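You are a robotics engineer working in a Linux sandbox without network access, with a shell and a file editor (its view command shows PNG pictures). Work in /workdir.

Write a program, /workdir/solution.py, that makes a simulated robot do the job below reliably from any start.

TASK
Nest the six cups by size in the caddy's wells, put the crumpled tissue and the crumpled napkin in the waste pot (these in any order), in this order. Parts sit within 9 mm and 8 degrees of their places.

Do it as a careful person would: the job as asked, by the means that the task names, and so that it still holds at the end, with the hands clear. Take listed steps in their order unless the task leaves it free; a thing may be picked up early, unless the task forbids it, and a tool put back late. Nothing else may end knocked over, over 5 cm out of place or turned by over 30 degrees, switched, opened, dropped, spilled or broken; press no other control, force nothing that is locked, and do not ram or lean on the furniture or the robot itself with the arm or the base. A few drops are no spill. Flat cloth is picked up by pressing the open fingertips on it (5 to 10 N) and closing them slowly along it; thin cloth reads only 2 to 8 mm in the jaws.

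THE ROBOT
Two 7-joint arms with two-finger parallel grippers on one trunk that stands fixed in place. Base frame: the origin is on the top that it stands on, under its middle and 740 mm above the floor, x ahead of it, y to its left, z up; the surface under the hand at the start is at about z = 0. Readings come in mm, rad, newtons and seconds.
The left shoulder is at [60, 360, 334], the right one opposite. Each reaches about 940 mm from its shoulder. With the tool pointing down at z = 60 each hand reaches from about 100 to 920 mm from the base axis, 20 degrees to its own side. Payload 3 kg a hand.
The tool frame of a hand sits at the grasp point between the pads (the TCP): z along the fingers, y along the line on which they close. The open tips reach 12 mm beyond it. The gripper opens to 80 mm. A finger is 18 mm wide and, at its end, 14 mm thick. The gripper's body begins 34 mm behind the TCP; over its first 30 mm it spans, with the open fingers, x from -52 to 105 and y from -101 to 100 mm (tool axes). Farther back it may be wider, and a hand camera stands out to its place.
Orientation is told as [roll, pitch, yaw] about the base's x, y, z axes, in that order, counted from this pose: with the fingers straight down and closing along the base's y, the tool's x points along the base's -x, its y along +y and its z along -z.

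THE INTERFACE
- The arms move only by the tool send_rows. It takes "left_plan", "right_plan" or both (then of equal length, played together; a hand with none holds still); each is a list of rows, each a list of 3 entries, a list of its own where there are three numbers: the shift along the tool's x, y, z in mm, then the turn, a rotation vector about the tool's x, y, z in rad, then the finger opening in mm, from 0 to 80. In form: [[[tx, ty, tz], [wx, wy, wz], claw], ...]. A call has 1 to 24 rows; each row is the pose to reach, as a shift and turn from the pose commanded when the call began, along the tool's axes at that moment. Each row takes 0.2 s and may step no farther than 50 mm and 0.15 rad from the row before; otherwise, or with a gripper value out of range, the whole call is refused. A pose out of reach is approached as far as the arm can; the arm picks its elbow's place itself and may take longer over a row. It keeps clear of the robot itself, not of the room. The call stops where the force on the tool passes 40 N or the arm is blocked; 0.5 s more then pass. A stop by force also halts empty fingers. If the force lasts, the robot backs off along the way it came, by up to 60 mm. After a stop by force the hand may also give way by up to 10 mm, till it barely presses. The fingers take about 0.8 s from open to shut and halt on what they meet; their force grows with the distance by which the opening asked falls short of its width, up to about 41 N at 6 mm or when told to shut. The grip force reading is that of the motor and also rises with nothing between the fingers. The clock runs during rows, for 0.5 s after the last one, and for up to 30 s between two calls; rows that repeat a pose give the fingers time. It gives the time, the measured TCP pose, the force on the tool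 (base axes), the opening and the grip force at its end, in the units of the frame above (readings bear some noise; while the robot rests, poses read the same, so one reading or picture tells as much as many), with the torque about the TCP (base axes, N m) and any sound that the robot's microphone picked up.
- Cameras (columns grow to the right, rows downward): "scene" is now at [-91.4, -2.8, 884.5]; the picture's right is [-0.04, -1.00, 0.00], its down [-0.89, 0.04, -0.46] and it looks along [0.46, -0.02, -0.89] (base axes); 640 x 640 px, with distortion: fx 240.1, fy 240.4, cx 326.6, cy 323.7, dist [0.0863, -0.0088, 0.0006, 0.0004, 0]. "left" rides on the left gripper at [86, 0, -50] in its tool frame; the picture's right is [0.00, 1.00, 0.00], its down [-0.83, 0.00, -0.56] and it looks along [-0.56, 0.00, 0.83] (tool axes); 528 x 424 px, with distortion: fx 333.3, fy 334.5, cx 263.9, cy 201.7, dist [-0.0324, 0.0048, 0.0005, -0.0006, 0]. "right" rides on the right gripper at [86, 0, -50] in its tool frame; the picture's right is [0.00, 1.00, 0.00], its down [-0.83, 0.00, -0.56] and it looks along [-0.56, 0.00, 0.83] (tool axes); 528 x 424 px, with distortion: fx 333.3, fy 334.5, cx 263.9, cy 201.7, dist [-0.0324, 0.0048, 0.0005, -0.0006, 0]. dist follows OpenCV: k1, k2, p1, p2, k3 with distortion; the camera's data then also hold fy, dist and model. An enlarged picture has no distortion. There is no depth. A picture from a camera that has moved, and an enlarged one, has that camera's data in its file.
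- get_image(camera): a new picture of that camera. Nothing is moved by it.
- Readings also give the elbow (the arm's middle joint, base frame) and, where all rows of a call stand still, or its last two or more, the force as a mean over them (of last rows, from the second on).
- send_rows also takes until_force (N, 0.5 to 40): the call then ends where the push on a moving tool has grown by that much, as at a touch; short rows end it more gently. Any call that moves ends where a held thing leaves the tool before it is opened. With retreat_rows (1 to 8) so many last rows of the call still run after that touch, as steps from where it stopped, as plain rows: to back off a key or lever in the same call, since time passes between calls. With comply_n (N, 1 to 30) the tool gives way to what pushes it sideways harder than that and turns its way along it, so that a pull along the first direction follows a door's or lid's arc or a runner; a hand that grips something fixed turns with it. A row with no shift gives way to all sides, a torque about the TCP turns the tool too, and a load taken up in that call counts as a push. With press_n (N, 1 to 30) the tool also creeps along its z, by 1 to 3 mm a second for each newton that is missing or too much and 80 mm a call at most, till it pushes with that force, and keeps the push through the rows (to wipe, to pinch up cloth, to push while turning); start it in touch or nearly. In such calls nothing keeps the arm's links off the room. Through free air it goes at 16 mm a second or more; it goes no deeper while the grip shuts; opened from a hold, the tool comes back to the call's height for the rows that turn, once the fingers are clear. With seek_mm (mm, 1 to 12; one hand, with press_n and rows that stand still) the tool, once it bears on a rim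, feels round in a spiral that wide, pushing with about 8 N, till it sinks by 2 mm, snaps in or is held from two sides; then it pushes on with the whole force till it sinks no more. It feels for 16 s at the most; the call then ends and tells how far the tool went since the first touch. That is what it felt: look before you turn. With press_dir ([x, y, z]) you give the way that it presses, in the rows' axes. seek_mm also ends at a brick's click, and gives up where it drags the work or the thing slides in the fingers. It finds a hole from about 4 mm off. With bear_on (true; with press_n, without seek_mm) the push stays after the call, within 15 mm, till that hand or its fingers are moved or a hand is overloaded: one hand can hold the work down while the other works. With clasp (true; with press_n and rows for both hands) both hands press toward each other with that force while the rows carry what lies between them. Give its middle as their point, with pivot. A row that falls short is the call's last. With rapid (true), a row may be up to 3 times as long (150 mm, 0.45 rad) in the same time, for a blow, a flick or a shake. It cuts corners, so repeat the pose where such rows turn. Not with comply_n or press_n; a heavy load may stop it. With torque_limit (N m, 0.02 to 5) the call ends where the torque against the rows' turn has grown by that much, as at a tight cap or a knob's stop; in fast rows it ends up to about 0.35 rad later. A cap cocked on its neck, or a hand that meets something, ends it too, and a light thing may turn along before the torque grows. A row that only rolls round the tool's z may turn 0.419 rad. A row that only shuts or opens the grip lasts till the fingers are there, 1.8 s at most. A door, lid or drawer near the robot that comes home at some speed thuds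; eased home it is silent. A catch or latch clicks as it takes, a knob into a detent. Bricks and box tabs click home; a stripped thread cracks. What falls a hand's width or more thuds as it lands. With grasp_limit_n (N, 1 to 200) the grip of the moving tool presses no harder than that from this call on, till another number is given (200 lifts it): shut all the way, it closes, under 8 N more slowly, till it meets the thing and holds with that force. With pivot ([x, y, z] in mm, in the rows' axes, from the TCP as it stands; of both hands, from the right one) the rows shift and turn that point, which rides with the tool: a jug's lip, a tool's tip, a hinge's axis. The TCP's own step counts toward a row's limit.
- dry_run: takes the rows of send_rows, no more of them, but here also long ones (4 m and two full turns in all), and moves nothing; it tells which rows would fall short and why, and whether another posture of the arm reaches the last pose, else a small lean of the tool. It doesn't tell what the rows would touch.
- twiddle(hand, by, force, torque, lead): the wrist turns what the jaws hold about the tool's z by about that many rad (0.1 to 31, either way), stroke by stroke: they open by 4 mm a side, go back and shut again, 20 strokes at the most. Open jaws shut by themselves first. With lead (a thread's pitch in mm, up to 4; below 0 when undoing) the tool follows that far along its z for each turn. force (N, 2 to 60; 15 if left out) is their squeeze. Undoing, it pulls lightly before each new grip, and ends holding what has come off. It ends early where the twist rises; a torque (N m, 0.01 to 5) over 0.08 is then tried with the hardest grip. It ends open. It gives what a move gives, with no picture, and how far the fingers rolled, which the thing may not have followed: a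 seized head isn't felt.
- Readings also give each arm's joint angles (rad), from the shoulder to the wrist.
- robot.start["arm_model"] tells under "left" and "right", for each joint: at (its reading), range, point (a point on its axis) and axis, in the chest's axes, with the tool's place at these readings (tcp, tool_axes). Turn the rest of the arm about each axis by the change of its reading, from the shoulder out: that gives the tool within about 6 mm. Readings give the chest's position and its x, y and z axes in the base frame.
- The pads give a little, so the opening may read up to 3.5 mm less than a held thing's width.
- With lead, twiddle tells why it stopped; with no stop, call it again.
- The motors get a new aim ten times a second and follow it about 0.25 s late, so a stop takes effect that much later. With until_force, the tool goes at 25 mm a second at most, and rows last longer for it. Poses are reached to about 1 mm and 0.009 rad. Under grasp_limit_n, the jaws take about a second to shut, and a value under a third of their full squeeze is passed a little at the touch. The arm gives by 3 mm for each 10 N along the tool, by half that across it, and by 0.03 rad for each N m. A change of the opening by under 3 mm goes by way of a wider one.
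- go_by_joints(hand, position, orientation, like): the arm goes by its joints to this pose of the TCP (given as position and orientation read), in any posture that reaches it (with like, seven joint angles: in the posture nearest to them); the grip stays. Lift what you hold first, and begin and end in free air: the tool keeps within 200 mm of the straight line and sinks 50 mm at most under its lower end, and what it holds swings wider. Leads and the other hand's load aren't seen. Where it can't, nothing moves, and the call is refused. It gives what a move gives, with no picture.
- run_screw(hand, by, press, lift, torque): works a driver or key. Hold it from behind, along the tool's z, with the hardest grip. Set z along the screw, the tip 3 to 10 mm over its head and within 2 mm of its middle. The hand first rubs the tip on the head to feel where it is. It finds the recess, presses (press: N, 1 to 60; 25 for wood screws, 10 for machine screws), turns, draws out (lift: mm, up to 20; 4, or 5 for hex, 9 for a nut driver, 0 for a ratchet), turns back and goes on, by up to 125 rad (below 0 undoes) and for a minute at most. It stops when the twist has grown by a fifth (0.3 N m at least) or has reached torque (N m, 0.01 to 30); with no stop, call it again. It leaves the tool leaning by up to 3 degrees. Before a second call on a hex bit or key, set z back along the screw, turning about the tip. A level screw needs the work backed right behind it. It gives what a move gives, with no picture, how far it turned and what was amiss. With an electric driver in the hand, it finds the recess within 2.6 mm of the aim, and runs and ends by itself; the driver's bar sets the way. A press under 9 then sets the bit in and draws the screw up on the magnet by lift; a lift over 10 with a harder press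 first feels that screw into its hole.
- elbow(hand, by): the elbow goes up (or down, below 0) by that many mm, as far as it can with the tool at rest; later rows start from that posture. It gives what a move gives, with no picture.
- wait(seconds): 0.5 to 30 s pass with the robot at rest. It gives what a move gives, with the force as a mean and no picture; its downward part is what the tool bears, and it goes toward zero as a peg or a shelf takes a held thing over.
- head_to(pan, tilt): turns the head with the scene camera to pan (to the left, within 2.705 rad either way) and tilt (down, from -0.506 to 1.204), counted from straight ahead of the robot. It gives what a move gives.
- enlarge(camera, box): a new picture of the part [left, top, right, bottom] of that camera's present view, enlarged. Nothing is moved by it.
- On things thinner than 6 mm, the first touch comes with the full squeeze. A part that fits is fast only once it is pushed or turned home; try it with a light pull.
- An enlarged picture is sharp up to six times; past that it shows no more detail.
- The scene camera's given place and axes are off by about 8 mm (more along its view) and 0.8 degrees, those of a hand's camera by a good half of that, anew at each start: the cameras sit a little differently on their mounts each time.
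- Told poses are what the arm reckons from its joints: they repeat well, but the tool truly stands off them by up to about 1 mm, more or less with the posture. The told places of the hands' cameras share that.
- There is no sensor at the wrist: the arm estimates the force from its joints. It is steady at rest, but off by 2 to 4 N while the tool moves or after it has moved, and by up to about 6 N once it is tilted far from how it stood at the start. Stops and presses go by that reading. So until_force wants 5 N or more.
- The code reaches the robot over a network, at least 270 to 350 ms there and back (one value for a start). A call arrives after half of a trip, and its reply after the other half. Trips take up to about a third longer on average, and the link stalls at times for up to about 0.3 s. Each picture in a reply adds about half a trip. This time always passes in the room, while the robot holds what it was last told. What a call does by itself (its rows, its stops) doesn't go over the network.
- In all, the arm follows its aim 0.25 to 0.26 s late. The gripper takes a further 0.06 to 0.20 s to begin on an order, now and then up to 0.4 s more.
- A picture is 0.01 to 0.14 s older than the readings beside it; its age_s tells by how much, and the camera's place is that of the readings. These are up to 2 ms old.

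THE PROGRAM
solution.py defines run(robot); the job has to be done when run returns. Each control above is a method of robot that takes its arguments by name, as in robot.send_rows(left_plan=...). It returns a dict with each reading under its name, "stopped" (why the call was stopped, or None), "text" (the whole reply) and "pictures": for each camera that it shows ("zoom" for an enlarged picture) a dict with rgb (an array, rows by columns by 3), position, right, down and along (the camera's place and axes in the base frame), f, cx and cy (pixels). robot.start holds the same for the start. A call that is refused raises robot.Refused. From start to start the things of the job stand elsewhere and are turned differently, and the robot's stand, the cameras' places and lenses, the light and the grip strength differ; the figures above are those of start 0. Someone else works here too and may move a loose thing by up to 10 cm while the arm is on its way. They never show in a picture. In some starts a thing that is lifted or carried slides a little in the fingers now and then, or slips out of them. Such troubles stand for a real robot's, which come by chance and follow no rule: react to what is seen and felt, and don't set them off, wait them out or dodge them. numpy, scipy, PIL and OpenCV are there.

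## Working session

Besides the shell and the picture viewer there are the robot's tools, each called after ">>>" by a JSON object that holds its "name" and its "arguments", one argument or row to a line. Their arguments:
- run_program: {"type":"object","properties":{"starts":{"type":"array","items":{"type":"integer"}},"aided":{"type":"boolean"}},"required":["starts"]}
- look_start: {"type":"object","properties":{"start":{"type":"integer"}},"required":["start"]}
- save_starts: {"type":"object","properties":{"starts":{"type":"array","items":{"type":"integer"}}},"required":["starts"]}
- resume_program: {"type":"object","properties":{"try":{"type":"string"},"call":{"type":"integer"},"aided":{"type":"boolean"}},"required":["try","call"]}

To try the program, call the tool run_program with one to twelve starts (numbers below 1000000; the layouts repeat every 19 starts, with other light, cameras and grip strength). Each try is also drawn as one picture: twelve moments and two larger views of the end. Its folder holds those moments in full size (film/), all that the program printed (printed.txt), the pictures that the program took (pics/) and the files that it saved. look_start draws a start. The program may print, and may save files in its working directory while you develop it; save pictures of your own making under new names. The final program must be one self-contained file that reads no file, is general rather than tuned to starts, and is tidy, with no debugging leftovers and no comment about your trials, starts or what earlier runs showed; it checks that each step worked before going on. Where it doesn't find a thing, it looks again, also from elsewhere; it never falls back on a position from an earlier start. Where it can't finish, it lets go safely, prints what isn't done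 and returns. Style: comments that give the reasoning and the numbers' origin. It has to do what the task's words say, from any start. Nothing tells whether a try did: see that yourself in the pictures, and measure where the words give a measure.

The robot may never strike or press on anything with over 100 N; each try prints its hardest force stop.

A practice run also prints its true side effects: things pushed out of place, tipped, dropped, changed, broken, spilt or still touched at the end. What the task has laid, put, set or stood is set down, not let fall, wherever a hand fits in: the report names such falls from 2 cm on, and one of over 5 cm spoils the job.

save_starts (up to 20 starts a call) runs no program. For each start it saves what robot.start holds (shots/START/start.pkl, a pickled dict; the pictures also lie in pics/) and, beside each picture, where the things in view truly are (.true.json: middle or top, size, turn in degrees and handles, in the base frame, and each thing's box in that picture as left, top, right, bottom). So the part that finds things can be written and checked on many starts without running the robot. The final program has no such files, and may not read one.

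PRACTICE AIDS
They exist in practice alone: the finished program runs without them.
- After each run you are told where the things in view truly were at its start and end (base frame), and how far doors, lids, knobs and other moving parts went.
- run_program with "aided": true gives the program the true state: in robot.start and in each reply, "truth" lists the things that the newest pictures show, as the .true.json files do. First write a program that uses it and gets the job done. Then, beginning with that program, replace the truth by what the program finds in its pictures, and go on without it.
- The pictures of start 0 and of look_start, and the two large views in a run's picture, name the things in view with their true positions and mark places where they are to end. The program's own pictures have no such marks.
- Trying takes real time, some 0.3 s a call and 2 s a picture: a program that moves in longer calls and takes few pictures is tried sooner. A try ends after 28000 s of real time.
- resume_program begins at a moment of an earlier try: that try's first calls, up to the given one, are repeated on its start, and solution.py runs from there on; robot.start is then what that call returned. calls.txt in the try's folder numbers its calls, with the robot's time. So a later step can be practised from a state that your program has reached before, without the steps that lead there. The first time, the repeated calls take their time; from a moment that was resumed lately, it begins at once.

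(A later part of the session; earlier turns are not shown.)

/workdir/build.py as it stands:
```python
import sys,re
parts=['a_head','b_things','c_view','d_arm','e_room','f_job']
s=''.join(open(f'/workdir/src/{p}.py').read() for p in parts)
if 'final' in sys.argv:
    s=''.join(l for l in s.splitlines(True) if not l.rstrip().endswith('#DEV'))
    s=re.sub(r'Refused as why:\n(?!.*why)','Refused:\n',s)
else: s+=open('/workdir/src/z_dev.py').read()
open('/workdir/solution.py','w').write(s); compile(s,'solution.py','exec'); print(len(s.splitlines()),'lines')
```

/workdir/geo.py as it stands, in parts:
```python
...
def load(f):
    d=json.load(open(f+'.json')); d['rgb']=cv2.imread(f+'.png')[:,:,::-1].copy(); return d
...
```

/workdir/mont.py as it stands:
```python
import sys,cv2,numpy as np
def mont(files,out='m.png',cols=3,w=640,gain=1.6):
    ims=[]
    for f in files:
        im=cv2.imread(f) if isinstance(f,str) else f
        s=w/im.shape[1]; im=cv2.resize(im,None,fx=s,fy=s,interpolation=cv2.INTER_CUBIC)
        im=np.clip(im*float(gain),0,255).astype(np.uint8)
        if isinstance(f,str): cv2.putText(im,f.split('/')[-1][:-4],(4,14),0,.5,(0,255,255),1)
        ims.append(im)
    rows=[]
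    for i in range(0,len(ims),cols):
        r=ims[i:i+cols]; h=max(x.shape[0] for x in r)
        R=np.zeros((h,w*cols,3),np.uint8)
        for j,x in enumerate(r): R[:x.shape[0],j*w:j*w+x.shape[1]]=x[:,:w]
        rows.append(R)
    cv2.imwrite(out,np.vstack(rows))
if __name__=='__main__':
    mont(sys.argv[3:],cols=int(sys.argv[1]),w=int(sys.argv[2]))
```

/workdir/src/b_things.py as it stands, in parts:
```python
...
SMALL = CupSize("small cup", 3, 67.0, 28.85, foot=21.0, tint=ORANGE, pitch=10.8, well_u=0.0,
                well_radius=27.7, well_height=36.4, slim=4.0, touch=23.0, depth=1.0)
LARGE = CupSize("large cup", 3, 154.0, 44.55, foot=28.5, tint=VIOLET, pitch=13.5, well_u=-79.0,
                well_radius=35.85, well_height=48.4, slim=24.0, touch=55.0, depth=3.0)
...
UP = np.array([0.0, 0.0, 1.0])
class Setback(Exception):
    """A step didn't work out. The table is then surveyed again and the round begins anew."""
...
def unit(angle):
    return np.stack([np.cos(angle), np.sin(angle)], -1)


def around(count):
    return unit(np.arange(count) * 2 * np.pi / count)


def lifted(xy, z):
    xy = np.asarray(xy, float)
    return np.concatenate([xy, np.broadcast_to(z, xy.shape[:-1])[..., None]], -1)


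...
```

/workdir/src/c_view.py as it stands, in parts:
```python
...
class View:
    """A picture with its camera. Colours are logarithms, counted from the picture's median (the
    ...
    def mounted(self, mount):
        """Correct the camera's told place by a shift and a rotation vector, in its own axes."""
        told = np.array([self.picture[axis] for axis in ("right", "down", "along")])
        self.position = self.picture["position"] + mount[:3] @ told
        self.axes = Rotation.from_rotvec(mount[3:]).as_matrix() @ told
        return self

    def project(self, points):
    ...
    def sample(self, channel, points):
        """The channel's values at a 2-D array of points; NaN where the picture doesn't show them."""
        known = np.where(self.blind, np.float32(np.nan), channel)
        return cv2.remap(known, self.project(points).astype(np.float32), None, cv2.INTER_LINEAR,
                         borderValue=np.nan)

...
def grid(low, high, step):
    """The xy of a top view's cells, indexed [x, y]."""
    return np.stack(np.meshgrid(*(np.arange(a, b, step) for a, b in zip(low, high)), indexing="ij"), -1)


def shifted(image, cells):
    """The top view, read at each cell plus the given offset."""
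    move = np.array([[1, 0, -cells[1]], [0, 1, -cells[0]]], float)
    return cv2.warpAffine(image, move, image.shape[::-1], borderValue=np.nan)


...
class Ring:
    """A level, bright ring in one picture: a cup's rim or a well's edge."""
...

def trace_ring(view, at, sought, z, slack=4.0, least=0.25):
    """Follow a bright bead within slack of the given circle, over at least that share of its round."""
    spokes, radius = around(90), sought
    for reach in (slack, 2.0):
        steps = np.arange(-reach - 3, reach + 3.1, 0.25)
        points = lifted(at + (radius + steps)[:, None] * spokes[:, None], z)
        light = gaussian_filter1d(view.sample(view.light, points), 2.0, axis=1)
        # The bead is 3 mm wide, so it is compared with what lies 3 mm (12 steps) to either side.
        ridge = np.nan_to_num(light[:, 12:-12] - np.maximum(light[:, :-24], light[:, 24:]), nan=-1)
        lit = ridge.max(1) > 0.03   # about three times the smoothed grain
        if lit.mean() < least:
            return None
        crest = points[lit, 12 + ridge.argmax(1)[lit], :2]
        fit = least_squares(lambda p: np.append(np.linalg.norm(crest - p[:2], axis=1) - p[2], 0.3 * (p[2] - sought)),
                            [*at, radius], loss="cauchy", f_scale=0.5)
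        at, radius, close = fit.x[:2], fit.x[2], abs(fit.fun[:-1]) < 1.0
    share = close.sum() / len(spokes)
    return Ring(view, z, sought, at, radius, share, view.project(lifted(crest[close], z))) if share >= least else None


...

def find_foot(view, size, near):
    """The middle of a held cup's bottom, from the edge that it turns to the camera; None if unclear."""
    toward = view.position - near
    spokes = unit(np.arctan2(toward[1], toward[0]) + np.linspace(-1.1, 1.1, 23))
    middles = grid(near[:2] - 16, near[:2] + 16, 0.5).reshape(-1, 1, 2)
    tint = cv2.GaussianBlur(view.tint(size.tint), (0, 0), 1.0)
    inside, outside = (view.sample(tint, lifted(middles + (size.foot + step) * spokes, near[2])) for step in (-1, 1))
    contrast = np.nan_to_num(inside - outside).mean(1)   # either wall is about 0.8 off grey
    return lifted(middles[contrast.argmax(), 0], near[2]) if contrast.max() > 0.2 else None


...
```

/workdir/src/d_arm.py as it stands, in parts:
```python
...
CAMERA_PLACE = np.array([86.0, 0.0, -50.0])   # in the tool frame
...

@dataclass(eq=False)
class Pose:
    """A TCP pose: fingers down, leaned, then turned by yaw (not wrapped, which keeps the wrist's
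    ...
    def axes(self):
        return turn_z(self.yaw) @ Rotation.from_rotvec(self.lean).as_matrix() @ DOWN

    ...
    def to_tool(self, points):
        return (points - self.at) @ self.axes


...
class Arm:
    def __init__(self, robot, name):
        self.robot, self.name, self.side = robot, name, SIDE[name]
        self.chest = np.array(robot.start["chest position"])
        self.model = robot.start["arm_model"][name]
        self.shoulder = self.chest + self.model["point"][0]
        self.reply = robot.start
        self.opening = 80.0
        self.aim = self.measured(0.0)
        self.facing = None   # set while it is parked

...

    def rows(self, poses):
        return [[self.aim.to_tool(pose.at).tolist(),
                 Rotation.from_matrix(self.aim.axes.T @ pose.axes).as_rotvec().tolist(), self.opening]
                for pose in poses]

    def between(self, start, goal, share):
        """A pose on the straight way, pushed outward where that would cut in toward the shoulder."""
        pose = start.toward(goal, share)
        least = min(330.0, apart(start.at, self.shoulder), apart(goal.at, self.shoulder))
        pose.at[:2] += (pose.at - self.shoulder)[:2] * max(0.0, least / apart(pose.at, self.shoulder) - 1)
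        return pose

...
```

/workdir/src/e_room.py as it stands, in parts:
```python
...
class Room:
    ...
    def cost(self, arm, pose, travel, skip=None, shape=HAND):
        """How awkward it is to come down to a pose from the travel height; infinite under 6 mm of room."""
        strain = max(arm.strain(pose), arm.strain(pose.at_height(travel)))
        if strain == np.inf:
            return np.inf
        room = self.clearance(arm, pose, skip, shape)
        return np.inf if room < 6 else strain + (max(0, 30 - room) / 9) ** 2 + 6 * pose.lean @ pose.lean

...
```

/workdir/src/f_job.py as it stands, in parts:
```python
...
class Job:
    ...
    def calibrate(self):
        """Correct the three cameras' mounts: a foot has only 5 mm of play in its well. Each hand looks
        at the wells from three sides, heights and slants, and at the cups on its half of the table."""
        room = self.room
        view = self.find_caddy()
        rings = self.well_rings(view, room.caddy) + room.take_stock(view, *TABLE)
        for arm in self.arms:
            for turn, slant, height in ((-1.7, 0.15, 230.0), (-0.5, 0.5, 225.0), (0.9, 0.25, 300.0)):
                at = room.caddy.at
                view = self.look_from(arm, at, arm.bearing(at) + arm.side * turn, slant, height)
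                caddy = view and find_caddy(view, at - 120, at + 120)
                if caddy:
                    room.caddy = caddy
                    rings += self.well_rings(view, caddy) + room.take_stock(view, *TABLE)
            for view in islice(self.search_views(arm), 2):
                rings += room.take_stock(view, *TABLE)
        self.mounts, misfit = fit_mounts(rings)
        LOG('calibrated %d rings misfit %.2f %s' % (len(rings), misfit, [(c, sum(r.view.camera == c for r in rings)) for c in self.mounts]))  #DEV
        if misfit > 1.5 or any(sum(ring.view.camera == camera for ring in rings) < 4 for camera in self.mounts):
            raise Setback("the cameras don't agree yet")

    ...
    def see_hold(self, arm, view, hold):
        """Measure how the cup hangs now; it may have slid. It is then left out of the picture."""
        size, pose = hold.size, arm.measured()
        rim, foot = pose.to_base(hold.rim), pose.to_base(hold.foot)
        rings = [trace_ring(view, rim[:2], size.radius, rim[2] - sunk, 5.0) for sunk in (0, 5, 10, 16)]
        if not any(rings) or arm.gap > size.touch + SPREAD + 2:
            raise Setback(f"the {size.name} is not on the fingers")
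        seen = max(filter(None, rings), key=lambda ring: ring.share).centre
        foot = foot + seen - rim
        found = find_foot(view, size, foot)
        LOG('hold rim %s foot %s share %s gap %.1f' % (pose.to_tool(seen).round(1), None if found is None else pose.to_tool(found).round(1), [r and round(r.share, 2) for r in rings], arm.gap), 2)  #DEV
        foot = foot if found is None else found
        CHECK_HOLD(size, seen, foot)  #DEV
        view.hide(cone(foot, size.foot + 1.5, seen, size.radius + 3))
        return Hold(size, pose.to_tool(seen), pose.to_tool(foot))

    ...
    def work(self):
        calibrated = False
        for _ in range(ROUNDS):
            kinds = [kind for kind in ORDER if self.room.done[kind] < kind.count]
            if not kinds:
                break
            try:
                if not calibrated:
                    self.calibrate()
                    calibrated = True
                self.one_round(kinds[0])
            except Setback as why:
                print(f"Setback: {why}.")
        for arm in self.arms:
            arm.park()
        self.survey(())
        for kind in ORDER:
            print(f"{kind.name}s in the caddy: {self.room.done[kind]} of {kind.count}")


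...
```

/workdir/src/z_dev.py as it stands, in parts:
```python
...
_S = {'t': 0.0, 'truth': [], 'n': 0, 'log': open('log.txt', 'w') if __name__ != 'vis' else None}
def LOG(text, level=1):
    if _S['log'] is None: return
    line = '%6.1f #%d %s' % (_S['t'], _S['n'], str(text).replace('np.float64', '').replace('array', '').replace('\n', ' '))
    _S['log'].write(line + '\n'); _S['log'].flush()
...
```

View /workdir/m.png

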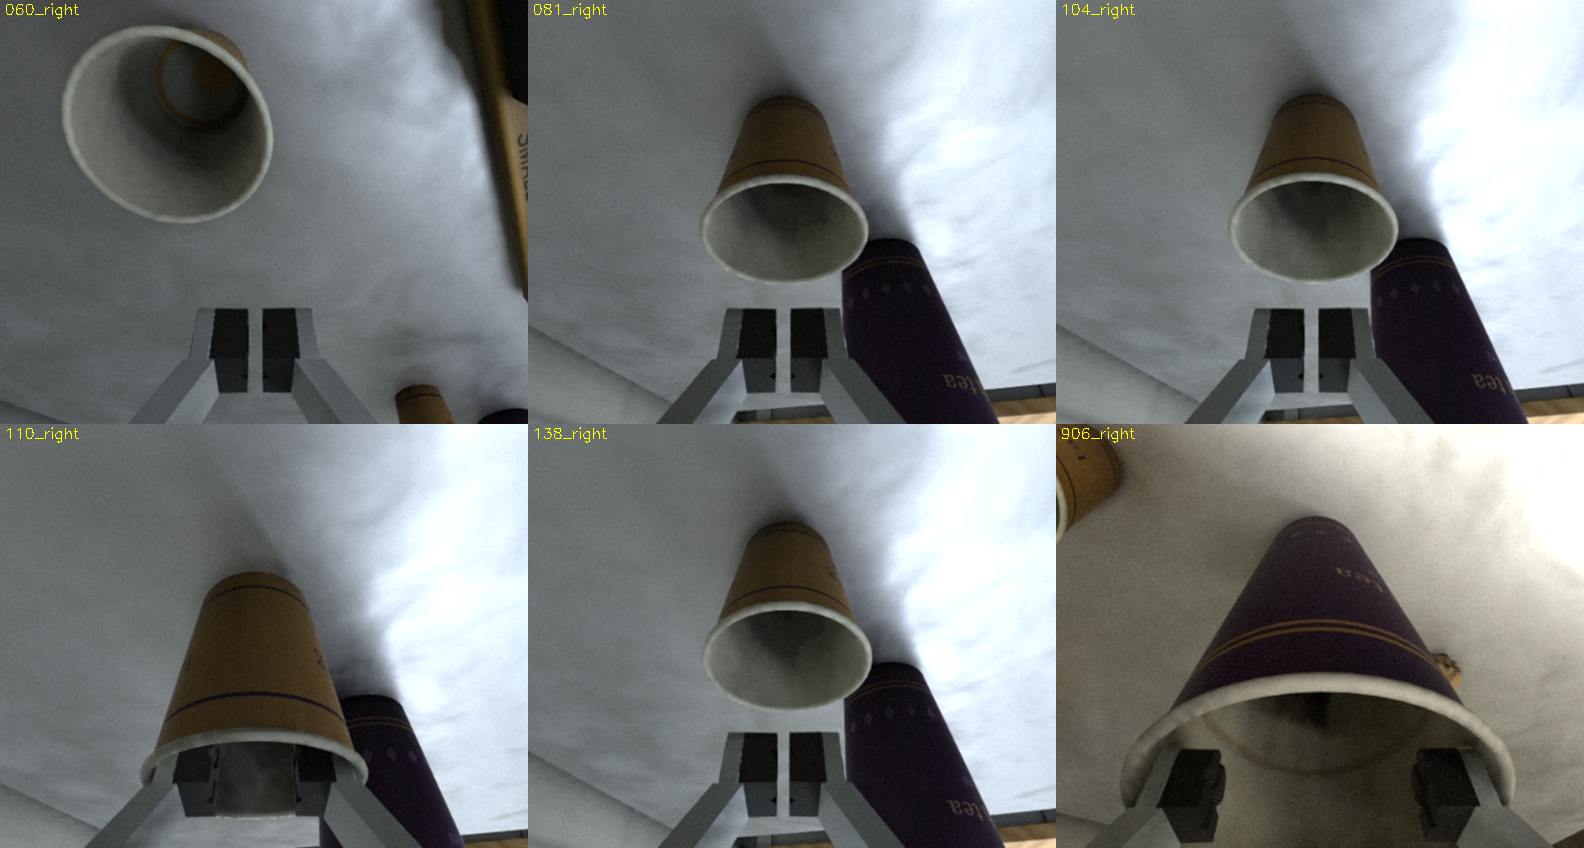

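```bash
cd /workdir; python3 - <<'E'
import re
def sub(f,a,b,cnt=1):
    s=open(f).read(); assert a in s,(f,a); open(f,'w').write(s.replace(a,b,cnt))
def between(f,a,b,new):
    s=open(f).read(); i=s.index(a); j=s.index(b,i); open(f,'w').write(s[:i]+new+s[j:])
open('ed.py','w').write('''
def sub(f,a,b,cnt=1):
    f='/workdir/src/'+f; s=open(f).read(); assert a in s,(f,a); open(f,'w').write(s.replace(a,b,cnt))
def between(f,a,b,new):
    f='/workdir/src/'+f; s=open(f).read(); i=s.index(a); j=s.index(b,i); open(f,'w').write(s[:i]+new+s[j:])
''')
between('src/d_arm.py','    def rows(self','    def between','''    def rows(self, poses):
        rows, turn = [], np.zeros(3)
        for pose in poses:
            short = Rotation.from_matrix(self.aim.axes.T @ pose.axes).as_rotvec()
            # Past half a turn, the same pose has to be told the long way round to follow on smoothly.
            long = short * (1 - 2 * np.pi / max(np.linalg.norm(short), 1e-9))
            turn = min(short, long, key=lambda way: np.linalg.norm(way - turn))
            rows.append([self.aim.to_tool(pose.at).tolist(), turn.tolist(), self.opening])
        return rows

''')
between('src/c_view.py','def trace_ring','def find_foot','''def flank(view, points, spokes):
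    """The level step from a 3 mm bead to what lies beside it; longer where it is seen at a slant."""
    ray = points - view.position
    return 3.0 * np.hypot(1, (ray[..., :2] * spokes).sum(-1) / ray[..., 2])[..., None] * spokes


def bead_contrast(view, points, spokes):
    """How much brighter these points are than both their flanks along the spokes."""
    light, step = cv2.GaussianBlur(view.light, (0, 0), 0.8), lifted(flank(view, points, spokes), 0.0)
    inner, middle, outer = (view.sample(light, points + side * step) for side in (-1, 0, 1))
    return np.nan_to_num(middle - np.maximum(inner, outer), nan=-0.1)


def trace_ring(view, at, sought, z, slack=4.0, least=0.25):
    """Follow a bright bead within slack of the given circle, over at least that share of its round."""
    spokes, radius = around(90), sought
    for reach in (slack, 2.0):
        points = lifted(at + (radius + np.arange(-reach, reach + 0.1, 0.25))[:, None] * spokes[:, None], z)
        contrast = gaussian_filter1d(bead_contrast(view, points, spokes[:, None]), 2.0, axis=1)
        lit = contrast.max(1) > 0.03   # about three times the smoothed grain
        if lit.mean() < least:
            return None
        crest = points[lit, contrast.argmax(1)[lit], :2]
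        fit = least_squares(lambda p: np.append(np.linalg.norm(crest - p[:2], axis=1) - p[2], 0.3 * (p[2] - sought)),
                            [*at, radius], loss="cauchy", f_scale=0.5)
        at, radius, close = fit.x[:2], fit.x[2], abs(fit.fun[:-1]) < 1.0
    share = close.sum() / len(spokes)
    return Ring(view, z, sought, at, radius, share, view.project(lifted(crest[close], z))) if share >= least else None


def find_rings(view, radius, z, low, high, least=0.55):
    """The bright rings of this radius and height between low and high, the most complete first.
    Chance arcs on other things make up less than half a round."""
    step = 1.5
    cells = grid(low - radius - 6, high + radius + 6, step)
    light = view.sample(cv2.GaussianBlur(view.light, (0, 0), 0.7), lifted(cells, z))
    votes = np.zeros_like(light)
    for spoke in around(36)[:18]:
        side = flank(view, lifted(cells[::8, ::8], z), spoke) * 1.15 / step
        side = cv2.resize(np.float32(side), light.shape[::-1])
        ridge = light - np.maximum(shifted(light, side), shifted(light, -side))
        ridge = np.nan_to_num(np.clip(ridge / 0.06, 0, 1))
        for sign in (1, -1):
            votes += np.nan_to_num(shifted(ridge, sign * spoke * radius / step)) / 36
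    rings = []
    for _ in range(10):
        at = cells[np.unravel_index(votes.argmax(), votes.shape)]
        if votes.max() < least / 2.5:
            break
        votes[np.linalg.norm(cells - at, axis=-1) < radius] = 0
        ring = trace_ring(view, at, radius, z, least=least)
        if ring and abs(ring.radius / radius - 1) < 0.07:   # an uncorrected camera is off by up to 4 %
            rings.append(ring)
    return sorted(rings, key=lambda ring: -ring.share)


def facing_spokes(view, at):
    """Directions from a cup's axis to the third of its round that faces the camera."""
    toward = view.position - at
    return unit(np.arctan2(toward[1], toward[0]) + np.linspace(-1.05, 1.05, 21))


def find_held_rim(view, size, near):
    """The middle of a held cup's rim; None if there is none. The fingers keep it in place
    sideways, so only its height is sought."""
    spokes, middles = facing_spokes(view, near), near + np.arange(-24, 8, 0.5)[:, None] * UP
    points = middles[:, None] + lifted(size.radius * spokes, 0.0)
    contrast = gaussian_filter1d(bead_contrast(view, points, spokes).mean(1), 1.5)
    LOG('rim contrast %.2f' % contrast.max(), 2)  #DEV
    return middles[contrast.argmax()] if contrast.max() > 0.12 else None


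''')
sub('src/c_view.py','''    toward = view.position - near
    spokes = unit(np.arctan2(toward[1], toward[0]) + np.linspace(-1.1, 1.1, 23))
    middles = grid(near[:2] - 16, near[:2] + 16, 0.5).reshape(-1, 1, 2)
''','''    spokes, middles = facing_spokes(view, near), grid(near[:2] - 16, near[:2] + 16, 0.5).reshape(-1, 1, 2)
''')
sub('src/c_view.py','''    return lifted(middles[contrast.argmax(), 0]''','''    LOG('foot contrast %.2f' % contrast.max(), 2)  #DEV
    return lifted(middles[contrast.argmax(), 0]''')
between('src/c_view.py','def shifted','@dataclass\nclass Ring','''def shifted(image, offset):
    """The top view, read at each cell plus an offset in cells (one for all, or one for each)."""
    rows, columns = np.indices(image.shape, np.float32)
    offset = np.float32(offset)
    return cv2.remap(image, columns + offset[..., 1], rows + offset[..., 0], cv2.INTER_LINEAR, borderValue=np.nan)


''')
between('src/f_job.py','        rings = [trace_ring(view, rim[:2]','        foot = foot + seen','''        seen = find_held_rim(view, size, rim)
        if seen is None:
            raise Setback(f"the {size.name} is not on the fingers")
''')
sub('src/f_job.py',"share %s gap","gap"); sub('src/f_job.py'," [r and round(r.share, 2) for r in rings],","")
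sub('src/e_room.py','+ 6 * pose.lean @ pose.lean','+ 6 * pose.lean @ pose.lean - 5 * min(0, pose.lean[1])')
E
cat > vis.py <<'E'
import numpy as np,cv2,dev,time,json,glob,geo
for f in ('a_head','b_things','c_view','d_arm','e_room','f_job','z_dev'): exec(open('/workdir/src/'+f+'.py').read(),globals())
print=_print
def LOG(t,l=1): print('  ',t)
def pic(f):
    d=geo.load(f.replace('.png','')); 
    for k in ('position','right','down','along'): d[k]=np.array(d[k])
    return View('scene' if 'zoom' in f else 'left' if 'left' in f else 'right',d)
def hand_pose(V):
    # tool pose from the told camera
    c,s=np.cos(.595),np.sin(.595); C=np.array([[0,1,0],[-c,0,-s],[-s,0,c]]); axes=V.axes.T@C
    return V.position-axes@CAMERA_PLACE,axes
E
cat > t11.py <<'E'
from vis import *
for run in ('010_start0','010_start9'):
  for f in sorted(glob.glob(f'runs/{run}/pics/*t.png'))[12:48]+sorted(glob.glob(f'runs/{run}/pics/*t.png'))[-3:]:
    V=pic(f); at,axes=hand_pose(V); S=LARGE if 150<at[2]<200 else SMALL
    if at[2]>240: continue
    t=time.time()
    if at[2]<90 or 150<at[2]<175:
        r=find_held_rim(V,S,at); ft=find_foot(V,S,at-S.height*UP); print(f[-14:],'held',at[2].round(),r is not None and (r-at).round(1),ft is not None and ((ft-at)@axes).round(1))
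    else:
        R=find_rings(V,S.radius,S.height,at[:2]-160,at[:2]+160,.3); print(f[-14:],at[2].round(),[((r.at-at[:2]).round(1),round(r.share,2),round(r.radius,1)) for r in R][:2],'%.2f'%(time.time()-t))
E
python3 t11.py | sed 's/np.float64//g; s/array//g' | cut -c1-170 | head -90
```

```text
/060_right.png 106.0 [(([-13.9, -52. ]), (1.0), (28.6))] 0.08
/081_right.png 109.0 [(([ 2.6, -0.7]), (0.71), (28.6))] 0.11
/104_right.png 109.0 [(([ 2.2, -0.8]), (0.77), (28.9))] 0.12
   rim contrast 0.41
   foot contrast 0.49
/110_right.png held 82.0 [0. 0. 0.] [13.6 -3.4 65.6]
/138_right.png 107.0 [(([ 1.6, -0.6]), (0.68), (28.7))] 0.11
/162_right.png 106.0 [(([ 2.8, -0. ]), (0.72), (28.9))] 0.11
/189_right.png 109.0 [(([ 3.1, -0.7]), (0.68), (28.6))] 0.11
s/216_left.png 107.0 [(([-4.3,  0.6]), (0.7), (27.4))] 0.06
/242_right.png 109.0 [(([ 1.6, -1.8]), (0.64), (28.6))] 0.11
s/269_left.png 108.0 [(([-4.8,  0.8]), (0.72), (27.4))] 0.05
/295_right.png 108.0 [(([ 4. , -0.3]), (0.73), (28.8))] 0.11
s/322_left.png 107.0 [(([-4.6, -0.1]), (0.66), (27.3))] 0.06
/347_right.png 110.0 [(([ 2.7, -0.8]), (0.77), (28.8))] 0.11
   rim contrast 0.54
   foot contrast 0.48
/352_right.png held 83.0 [ 0.  0. -1.] [14.6 -3.3 65.5]
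s/383_left.png 108.0 [(([-5.1,  0.5]), (0.73), (27.4))] 0.06
/408_right.png 109.0 [(([ 3.7, -0.2]), (0.78), (28.9))] 0.12
   rim contrast 0.56
   foot contrast 0.50
/414_right.png held 82.0 [ 0.   0.  -0.5] [14.3 -3.8 65.5]
/444_right.png 106.0 [(([ 1.8, -0.3]), (0.68), (28.7)), (([-15.9, 127.6]), (0.3), (26.9))] 0.10
s/473_left.png 108.0 [(([-4.2,  2.2]), (0.68), (27.2))] 0.06
/661_right.png 108.0 [(([ 2.9, -0.8]), (0.71), (28.7))] 0.12
s/686_left.png 108.0 [(([-4.9,  1.1]), (0.73), (27.4))] 0.06
/064_right.png 108.0 [] 0.07
   rim contrast 0.73
   foot contrast 0.41
/070_right.png held 82.0 [0.  0.  4.5] [-10.9  -1.9  66.1]
/092_right.png 107.0 [] 0.08
   rim contrast 0.72
   foot contrast 0.41
/098_right.png held 82.0 [0. 0. 7.] [-13.   -1.5  65.8]
/123_right.png 108.0 [] 0.07
   rim contrast 0.71
   foot contrast 0.40
/129_right.png held 82.0 [0. 0. 4.] [-10.9  -1.9  66.1]
/155_right.png 108.0 [(([0.8, 3.5]), (0.44), (30.8))] 0.08
/178_right.png 107.0 [] 0.08
   rim contrast 0.74
   foot contrast 0.39
/184_right.png held 82.0 [0. 0. 4.] [-10.5  -1.5  66.2]
/212_right.png 109.0 [] 0.08
   rim contrast 0.71
   foot contrast 0.38
/218_right.png held 82.0 [0.  0.  6.5] [-11.8  -2.3  66. ]
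/250_right.png 108.0 [] 0.11
/282_right.png 107.0 [] 0.08
   rim contrast 0.70
   foot contrast 0.39
/288_right.png held 82.0 [0.  0.  6.5] [-12.9  -1.9  65.8]
s/324_left.png 106.0 [(([-8.4,  2.7]), (0.83), (27.5))] 0.07
   rim contrast -0.07
   foot contrast 0.50
s/329_left.png held 81.0 False [ 5.4  2.6 67. ]
/364_right.png 108.0 [] 0.09
   rim contrast 0.71
   foot contrast 0.39
/369_right.png held 81.0 [0.  0.  5.5] [-11.9  -0.5  66. ]
s/408_left.png 106.0 [(([6.3, 7.5]), (0.86), (27.1))] 0.12
   rim contrast 0.31
   foot contrast 0.55
s/413_left.png held 80.0 [ 0.  0. -6.] [18.   3.7 64.8]
/449_right.png 107.0 [] 0.08
s/483_left.png 107.0 [(([5.8, 8.5]), (0.92), (27.0))] 0.09
   rim contrast 0.21
   foot contrast 0.55
s/489_left.png held 81.0 [ 0.  0. -7.] [18.2  2.2 64.8]
/900_right.png 195.0 [] 0.09
   rim contrast 0.65
   foot contrast 0.05
/906_right.png held 167.0 [0.  0.  7.5] False
```

```bash
cd /workdir; python3 - <<'E'
from ed import *
sub('f_job.py',"        if misfit > 1.5","        _pk.dump(self.mounts, open('mounts.pkl', 'wb'))  #DEV\n        if misfit > 1.5")
sub('f_job.py','''                print(f"Setback: {why}.")
''','''                print(f"Setback: {why}.")
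                _S['sb'] = _S.get('sb', 0) + 1  #DEV
                if _S['sb'] > 5: break  #DEV
''')
s=open('vis.py').read()
s=s.replace("    return View('scene' if 'zoom' in f else 'left' if 'left' in f else 'right',d)","""    V=View('scene' if 'zoom' in f else 'left' if 'left' in f else 'right',d); m=f.split('/pics')[0]+'/mounts.pkl'
    import os
    return V.mounted(_pk.load(open(m,'rb'))[V.camera]) if os.path.exists(m) else V""")
s=s.replace("axes=V.axes.T@C\n    return V.position-axes@CAMERA_PLACE,axes","axes=np.array([V.picture[k] for k in ('right','down','along')]).T@C\n    return V.picture['position']-axes@CAMERA_PLACE,axes")
open('vis.py','w').write(s)
E
python3 build.py
```

```text
1262 lines
```

>>> {"name": "run_program", "arguments": {
  "starts": [0,9],
  "aided": true
}}

```text
start 0: the program ran to its end; ended at 265 s after 135 calls; force stops 0; side effects: none; picture: runs/011_start0/film.png
truly, at the start (base frame, mm): cup caddy middle [268.0, 17.0, 35.0], turned -105.0 degrees; small used cup middle [232.0, -232.0, 34.0], turned 120.0 degrees; small used cup middle [483.0, 203.0, 34.0], turned -9.0 degrees; small used cup middle [417.0, -82.0, 34.0], turned -69.0 degrees; large used cup middle [273.0, 249.0, 78.0], turned 168.0 degrees; large used cup middle [445.0, 329.0, 78.0], turned 38.0 degrees; large used cup middle [427.0, -258.0, 78.0], turned -11.0 degrees; crumpled tissue middle [282.0, -323.0, 14.0], turned 74.0 degrees; waste pot top [247.0, -61.0, 14.0], turned -105.0 degrees; crumpled napkin middle [263.0, 416.0, 12.0], turned -51.0 degrees
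truly, at the end (base frame, mm): cup caddy middle [268.0, 17.0, 35.0], turned -105.0 degrees; small used cup middle [232.0, -232.0, 34.0], turned 120.0 degrees; small used cup middle [482.0, 204.0, 34.0], turned -8.0 degrees; small used cup middle [415.0, -158.0, 34.0], turned -67.0 degrees; large used cup middle [273.0, 249.0, 78.0], turned 168.0 degrees; large used cup middle [445.0, 329.0, 78.0], turned 38.0 degrees; large used cup middle [427.0, -258.0, 78.0], turned -11.0 degrees; crumpled tissue middle [282.0, -323.0, 14.0], turned 74.0 degrees; waste pot top [247.0, -61.0, 14.0], turned -105.0 degrees
Setback: the small cup is not on the fingers.
Setback: the small cup is no longer where it was.
Setback: the small cup is not on the fingers.
Setback: the small cup is no longer where it was.
Setback: the small cup is no longer where it was.
Setback: the small cup is not on the fingers.
small cups in the caddy: 0 of 3
large cups in the caddy: 0 of 3
paper wads in the caddy: 0 of 2

start 9: the program ran to its end; ended at 245 s after 134 calls; force stops 0; side effects: none; picture: runs/011_start9/film.png
truly, at the start (base frame, mm): cup caddy middle [227.0, -39.0, 35.0], turned -94.0 degrees; small used cup middle [246.0, -251.0, 34.0], turned 82.0 degrees; small used cup middle [599.0, 18.0, 34.0], turned -10.0 degrees; small used cup middle [395.0, -7.0, 34.0], turned -177.0 degrees; large used cup middle [331.0, 190.0, 78.0], turned 168.0 degrees; large used cup middle [516.0, 264.0, 78.0], turned 152.0 degrees; large used cup middle [417.0, -206.0, 78.0], turned -99.0 degrees; crumpled tissue middle [378.0, -348.0, 14.0], turned 72.0 degrees; waste pot top [222.0, -119.0, 14.0], turned -94.0 degrees; crumpled napkin middle [366.0, 322.0,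 12.0], turned 118.0 degrees
truly, at the end (base frame, mm): cup caddy middle [227.0, -39.0, 35.0], turned -94.0 degrees; small used cup middle [246.0, -251.0, 34.0], turned 82.0 degrees; small used cup middle [599.0, 18.0, 34.0], turned -10.0 degrees; small used cup middle [400.0, -8.0, 34.0], turned -178.0 degrees; large used cup middle [331.0, 190.0, 78.0], turned 168.0 degrees; large used cup middle [516.0, 264.0, 78.0], turned 152.0 degrees; large used cup middle [417.0, -206.0, 78.0], turned -99.0 degrees; crumpled tissue middle [378.0, -348.0, 14.0], turned 72.0 degrees; waste pot top [222.0, -119.0, 14.0], turned -94.0 degrees; crumpled napkin middle [366.0, 322.0, 12.0], turned 118.0 degrees
Setback: the small cup is not on the fingers.
Setback: the small cup is no longer where it was.
Setback: the small cup is no longer where it was.
Setback: the small cup is no longer where it was.
Setback: the small cup is no longer where it was.
Setback: the small cup doesn't go into its place.
small cups in the caddy: 0 of 3
large cups in the caddy: 0 of 3
paper wads in the caddy: 0 of 2
```

```bash
cd /workdir; for s in 0 9; do grep -v "score\|survey" runs/011_start$s/log.txt | cut -c1-190; done; python3 mont.py 5 400 $(ls runs/011_start0/pics/*t.png | tail -n 13) $(ls runs/011_start9/pics/*t.png | tail -n 17 | head -12)
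```

```text
  75.2 #38 calibrated 33 rings misfit 0.62 [('scene', 8), ('left', 14), ('right', 11)]
  80.0 #42 plan right small cup at [416. -81.] cost 0.5 pick yaw 0.79 lean 0.00 room 36 place yaw 1.31 lean 0.00 room 45 refusals 0
  88.3 #44 seen small cup [416.1 -80.6] err [-0.9  1.4]
  91.4 #46 seen small cup [416.2 -80.1] err [-0.8  1.9]
  97.5 #49 spread gap 22.6
  99.2 #51 rim contrast 0.11
 103.7 #54 Setback: the small cup is not on the fingers.
 109.8 #59 plan left small cup at [415. -80.] cost 0.6 pick yaw -2.36 lean 0.00 room 36 place yaw -2.36 lean 0.00 room 44 refusals 0
 119.9 #62 seen small cup [414.4 -80.1] err [-1.6  0.9]
 123.0 #64 Setback: the small cup is no longer where it was.
 136.0 #70 dry left of 10: left hand would fall short: row 6, 7 (row 6: the arm would meet the other arm; short by 183.0 mm and 0.0 rad; another posture of the arm reaches the last pose)
 136.0 #71 dry left of 10: left hand would fall short: row 6, 7 (row 6: the arm would meet the other arm; short by 184.0 mm and 0.0 rad; another posture of the arm reaches the last pose)
 138.6 #73 plan left small cup at [482. 205.] cost 1.6 pick yaw -0.52 lean 0.15 room 25 place yaw -2.36 lean 0.15 room 39 refusals 2
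 142.8 #75 seen small cup [482.2 204.4] err [-0.8  1.4]
 145.9 #77 seen small cup [481.9 204.5] err [-1.1  1.5]
 156.0 #80 spread gap 22.3
 157.6 #82 rim contrast 0.14
 157.6 #82 foot contrast 0.41
 157.6 #82 hold rim [ 0.3  0.4 -1.2] foot [-10.9   0.6  64.9] gap 22.3
 157.6 #82    true: mid err [-1.7  1.  -0.7] tilt 0 (seen 1.0) foot z err -0.2
 164.8 #85 rim contrast 0.14
 164.8 #85 foot contrast 0.31
 164.8 #85 hold rim [ 0.3  0.4 -1.7] foot [-10.8  -0.1  64.4] gap 22.3
 164.8 #85    true: mid err [ 1.2  1.  -0.5] tilt 1 (seen 0.8) foot z err 1.0
 164.8 #85 mouth (([266.6,  18.1]), ([2.6, 1.1]), (0.12), (1.0))
 167.8 #87 rim contrast 0.12
 167.8 #87 carry setback: the small cup is not on the fingers
 174.6 #90 rim contrast 0.14
 174.6 #90 foot contrast 0.51
 174.6 #90 hold rim [0.  0.4 0.3] foot [-11.4   0.1  66.3] gap 22.3
 174.6 #90    true: mid err [-1.7  1.5 -1.8] tilt 1 (seen 0.4) foot z err -1.3
 181.9 #94 Setback: the small cup is not on the fingers.
 192.8 #100 plan left small cup at [ 231. -232.] cost 1.2 pick yaw -3.40 lean 0.00 room 37 place yaw -3.40 lean 0.00 room 44 refusals 0
 202.6 #103 Setback: the small cup is no longer where it was.
 216.8 #110 plan left small cup at [ 231. -232.] cost 1.5 pick yaw -3.40 lean 0.00 room 37 place yaw -3.40 lean 0.00 room 44 refusals 0
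 225.7 #113 Setback: the small cup is no longer where it was.
 234.1 #119 plan right small cup at [482. 205.] cost 1.8 pick yaw 1.31 lean 0.00 room 22 place yaw 1.31 lean 0.00 room 45 refusals 0
 242.7 #121 seen small cup [483.  204.3] err [0.  0.3]
 245.8 #123 seen small cup [482.6 204.8] err [-0.4  0.8]
 251.6 #126 spread gap 22.8
 253.2 #128 rim contrast 0.10
 257.6 #131 Setback: the small cup is not on the fingers.
 263.9 #135 small cups in the caddy: 0 of 3
 263.9 #135 large cups in the caddy: 0 of 3
 263.9 #135 paper wads in the caddy: 0 of 2
  71.1 #38 calibrated 35 rings misfit 0.61 [('scene', 8), ('left', 16), ('right', 11)]
  76.2 #42 plan left small cup at [395.  -6.] cost 0.5 pick yaw -2.09 lean 0.00 room 55 place yaw -2.36 lean 0.00 room 44 refusals 0
  85.2 #44 seen small cup [395.   -6.6] err [-0.   0.4]
  88.3 #46 seen small cup [395.6  -6.1] err [0.6 0.9]
  94.0 #49 spread gap 22.8
  95.6 #51 rim contrast 0.11
  99.7 #54 Setback: the small cup is not on the fingers.
 105.7 #59 plan right small cup at [400.  -9.] cost 0.8 pick yaw 1.05 lean 0.15 room 62 place yaw 1.57 lean 0.15 room 50 refusals 0
 113.5 #61 seen small cup [400.3  -8.3] err [0.3 0.7]
 117.3 #63 Setback: the small cup is no longer where it was.
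 122.7 #68 plan left small cup at [400.  -9.] cost 0.8 pick yaw -3.14 lean 0.00 room 47 place yaw -3.40 lean 0.00 room 44 refusals 0
 134.1 #71 Setback: the small cup is no longer where it was.
 140.9 #76 plan right small cup at [400.  -9.] cost 1.1 pick yaw 1.05 lean 0.15 room 62 place yaw 0.52 lean 0.15 room 41 refusals 0
 148.5 #78 seen small cup [400.1  -7.9] err [0.1 1.1]
 151.6 #80 Setback: the small cup is no longer where it was.
 157.0 #85 plan left small cup at [400.  -9.] cost 1.1 pick yaw -3.14 lean 0.00 room 47 place yaw -3.40 lean 0.00 room 44 refusals 0
 168.7 #88 Setback: the small cup is no longer where it was.
 175.5 #93 plan right small cup at [400.  -9.] cost 1.4 pick yaw 0.00 lean 0.15 room 47 place yaw 0.52 lean 0.15 room 41 refusals 0
 183.4 #95 seen small cup [400.2  -8.1] err [0.2 0.9]
 186.4 #97 seen small cup [400.   -7.8] err [-0.   1.2]
 196.4 #100 spread gap 22.3
 198.1 #102 rim contrast 0.17
 198.1 #102 foot contrast 0.42
 198.1 #102 hold rim [-0.2  0.2 -1.6] foot [-10.6   0.1  64.5] gap 22.3
 198.1 #102    true: mid err [-0.8  0.1 -0.3] tilt 1 (seen 0.4) foot z err 0.2
 203.6 #105 rim contrast 0.14
 203.6 #105 foot contrast 0.25
 203.6 #105 hold rim [-0.1  0.2 -2.1] foot [-11.1  -0.8  64. ] gap 22.4
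 203.6 #105    true: mid err [-0.4  0.1  0.1] tilt 1 (seen 1.0) foot z err 1.6
 203.6 #105 mouth (([227.5, -38. ]), ([2.5, 0. ]), (-0.02), (1.0))
 206.5 #107 rim contrast 0.15
 206.5 #107 foot contrast 0.42
 206.5 #107 hold rim [-0.1  0.2 -2.1] foot [-2.1 -0.7 65.5] gap 22.4
 206.5 #107    true: mid err [-3.7 -2.  -0.3] tilt 1 (seen 8.0) foot z err 0.2
 206.5 #107 mouth None
 212.2 #112 rim contrast 0.15
 212.2 #112 foot contrast 0.60
 212.2 #112 hold rim [-0.2  0.2  1.9] foot [-12.3  -0.3  69.2] gap 22.4
 212.2 #112    true: mid err [ 0.4  0.8 -4.7] tilt 7 (seen 8.6) foot z err -0.5
 212.2 #112 mouth (([227.2, -37.8]), ([ 0.2, -0.8]), (-0.12), (1.0))
 215.2 #114 rim contrast 0.15
 215.2 #114 foot contrast 0.46
 215.2 #114 hold rim [ 0.6  0.2 -2.6] foot [-0.9 -0.9 66.7] gap 22.4
 215.2 #114    true: mid err [-4.7 -2.  -0.3] tilt 1 (seen 9.4) foot z err 0.5
 215.2 #114 mouth None
 220.8 #119 rim contrast 0.15
 220.8 #119 foot contrast 0.59
 220.8 #119 hold rim [0.5 0.2 1.4] foot [-13.1   0.1  70.4] gap 22.4
 220.8 #119    true: mid err [ 0.7  1.2 -5.1] tilt 8 (seen 10.2) foot z err -1.7
 220.8 #119 mouth (([227.4, -37.7]), ([ 0.4, -0.7]), (-0.09), (1.0))
 223.8 #121 rim contrast 0.14
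 223.8 #121 foot contrast 0.44
 223.8 #121 hold rim [ 1.4  0.1 -3. ] foot [-1.1  0.3 68.2] gap 22.4
 223.8 #121    true: mid err [-5.8 -2.1 -0.7] tilt 2 (seen 9.6) foot z err 0.2
 223.8 #121 mouth None
 226.5 #124 carry setback: the small cup doesn't go into its place
 230.1 #126 rim contrast 0.14
 230.1 #126 foot contrast 0.51
 230.1 #126 hold rim [-0.2  0.2 -1.1] foot [-10.7  -0.4  65. ] gap 22.4
 230.1 #126    true: mid err [-0.5  0.8 -1.1] tilt 1 (seen 0.5) foot z err 0.4
 236.2 #129 short right goal [399.6  -8.   64.9] now [399.6  -7.8  65.9]: stopped in row 1 (right hand): the force on the tool changed by as much as was asked; the commanded pose now lies on
 237.8 #130 Setback: the small cup doesn't go into its place.
 243.3 #134 small cups in the caddy: 0 of 3
 243.3 #134 large cups in the caddy: 0 of 3
 243.3 #134 paper wads in the caddy: 0 of 2
```

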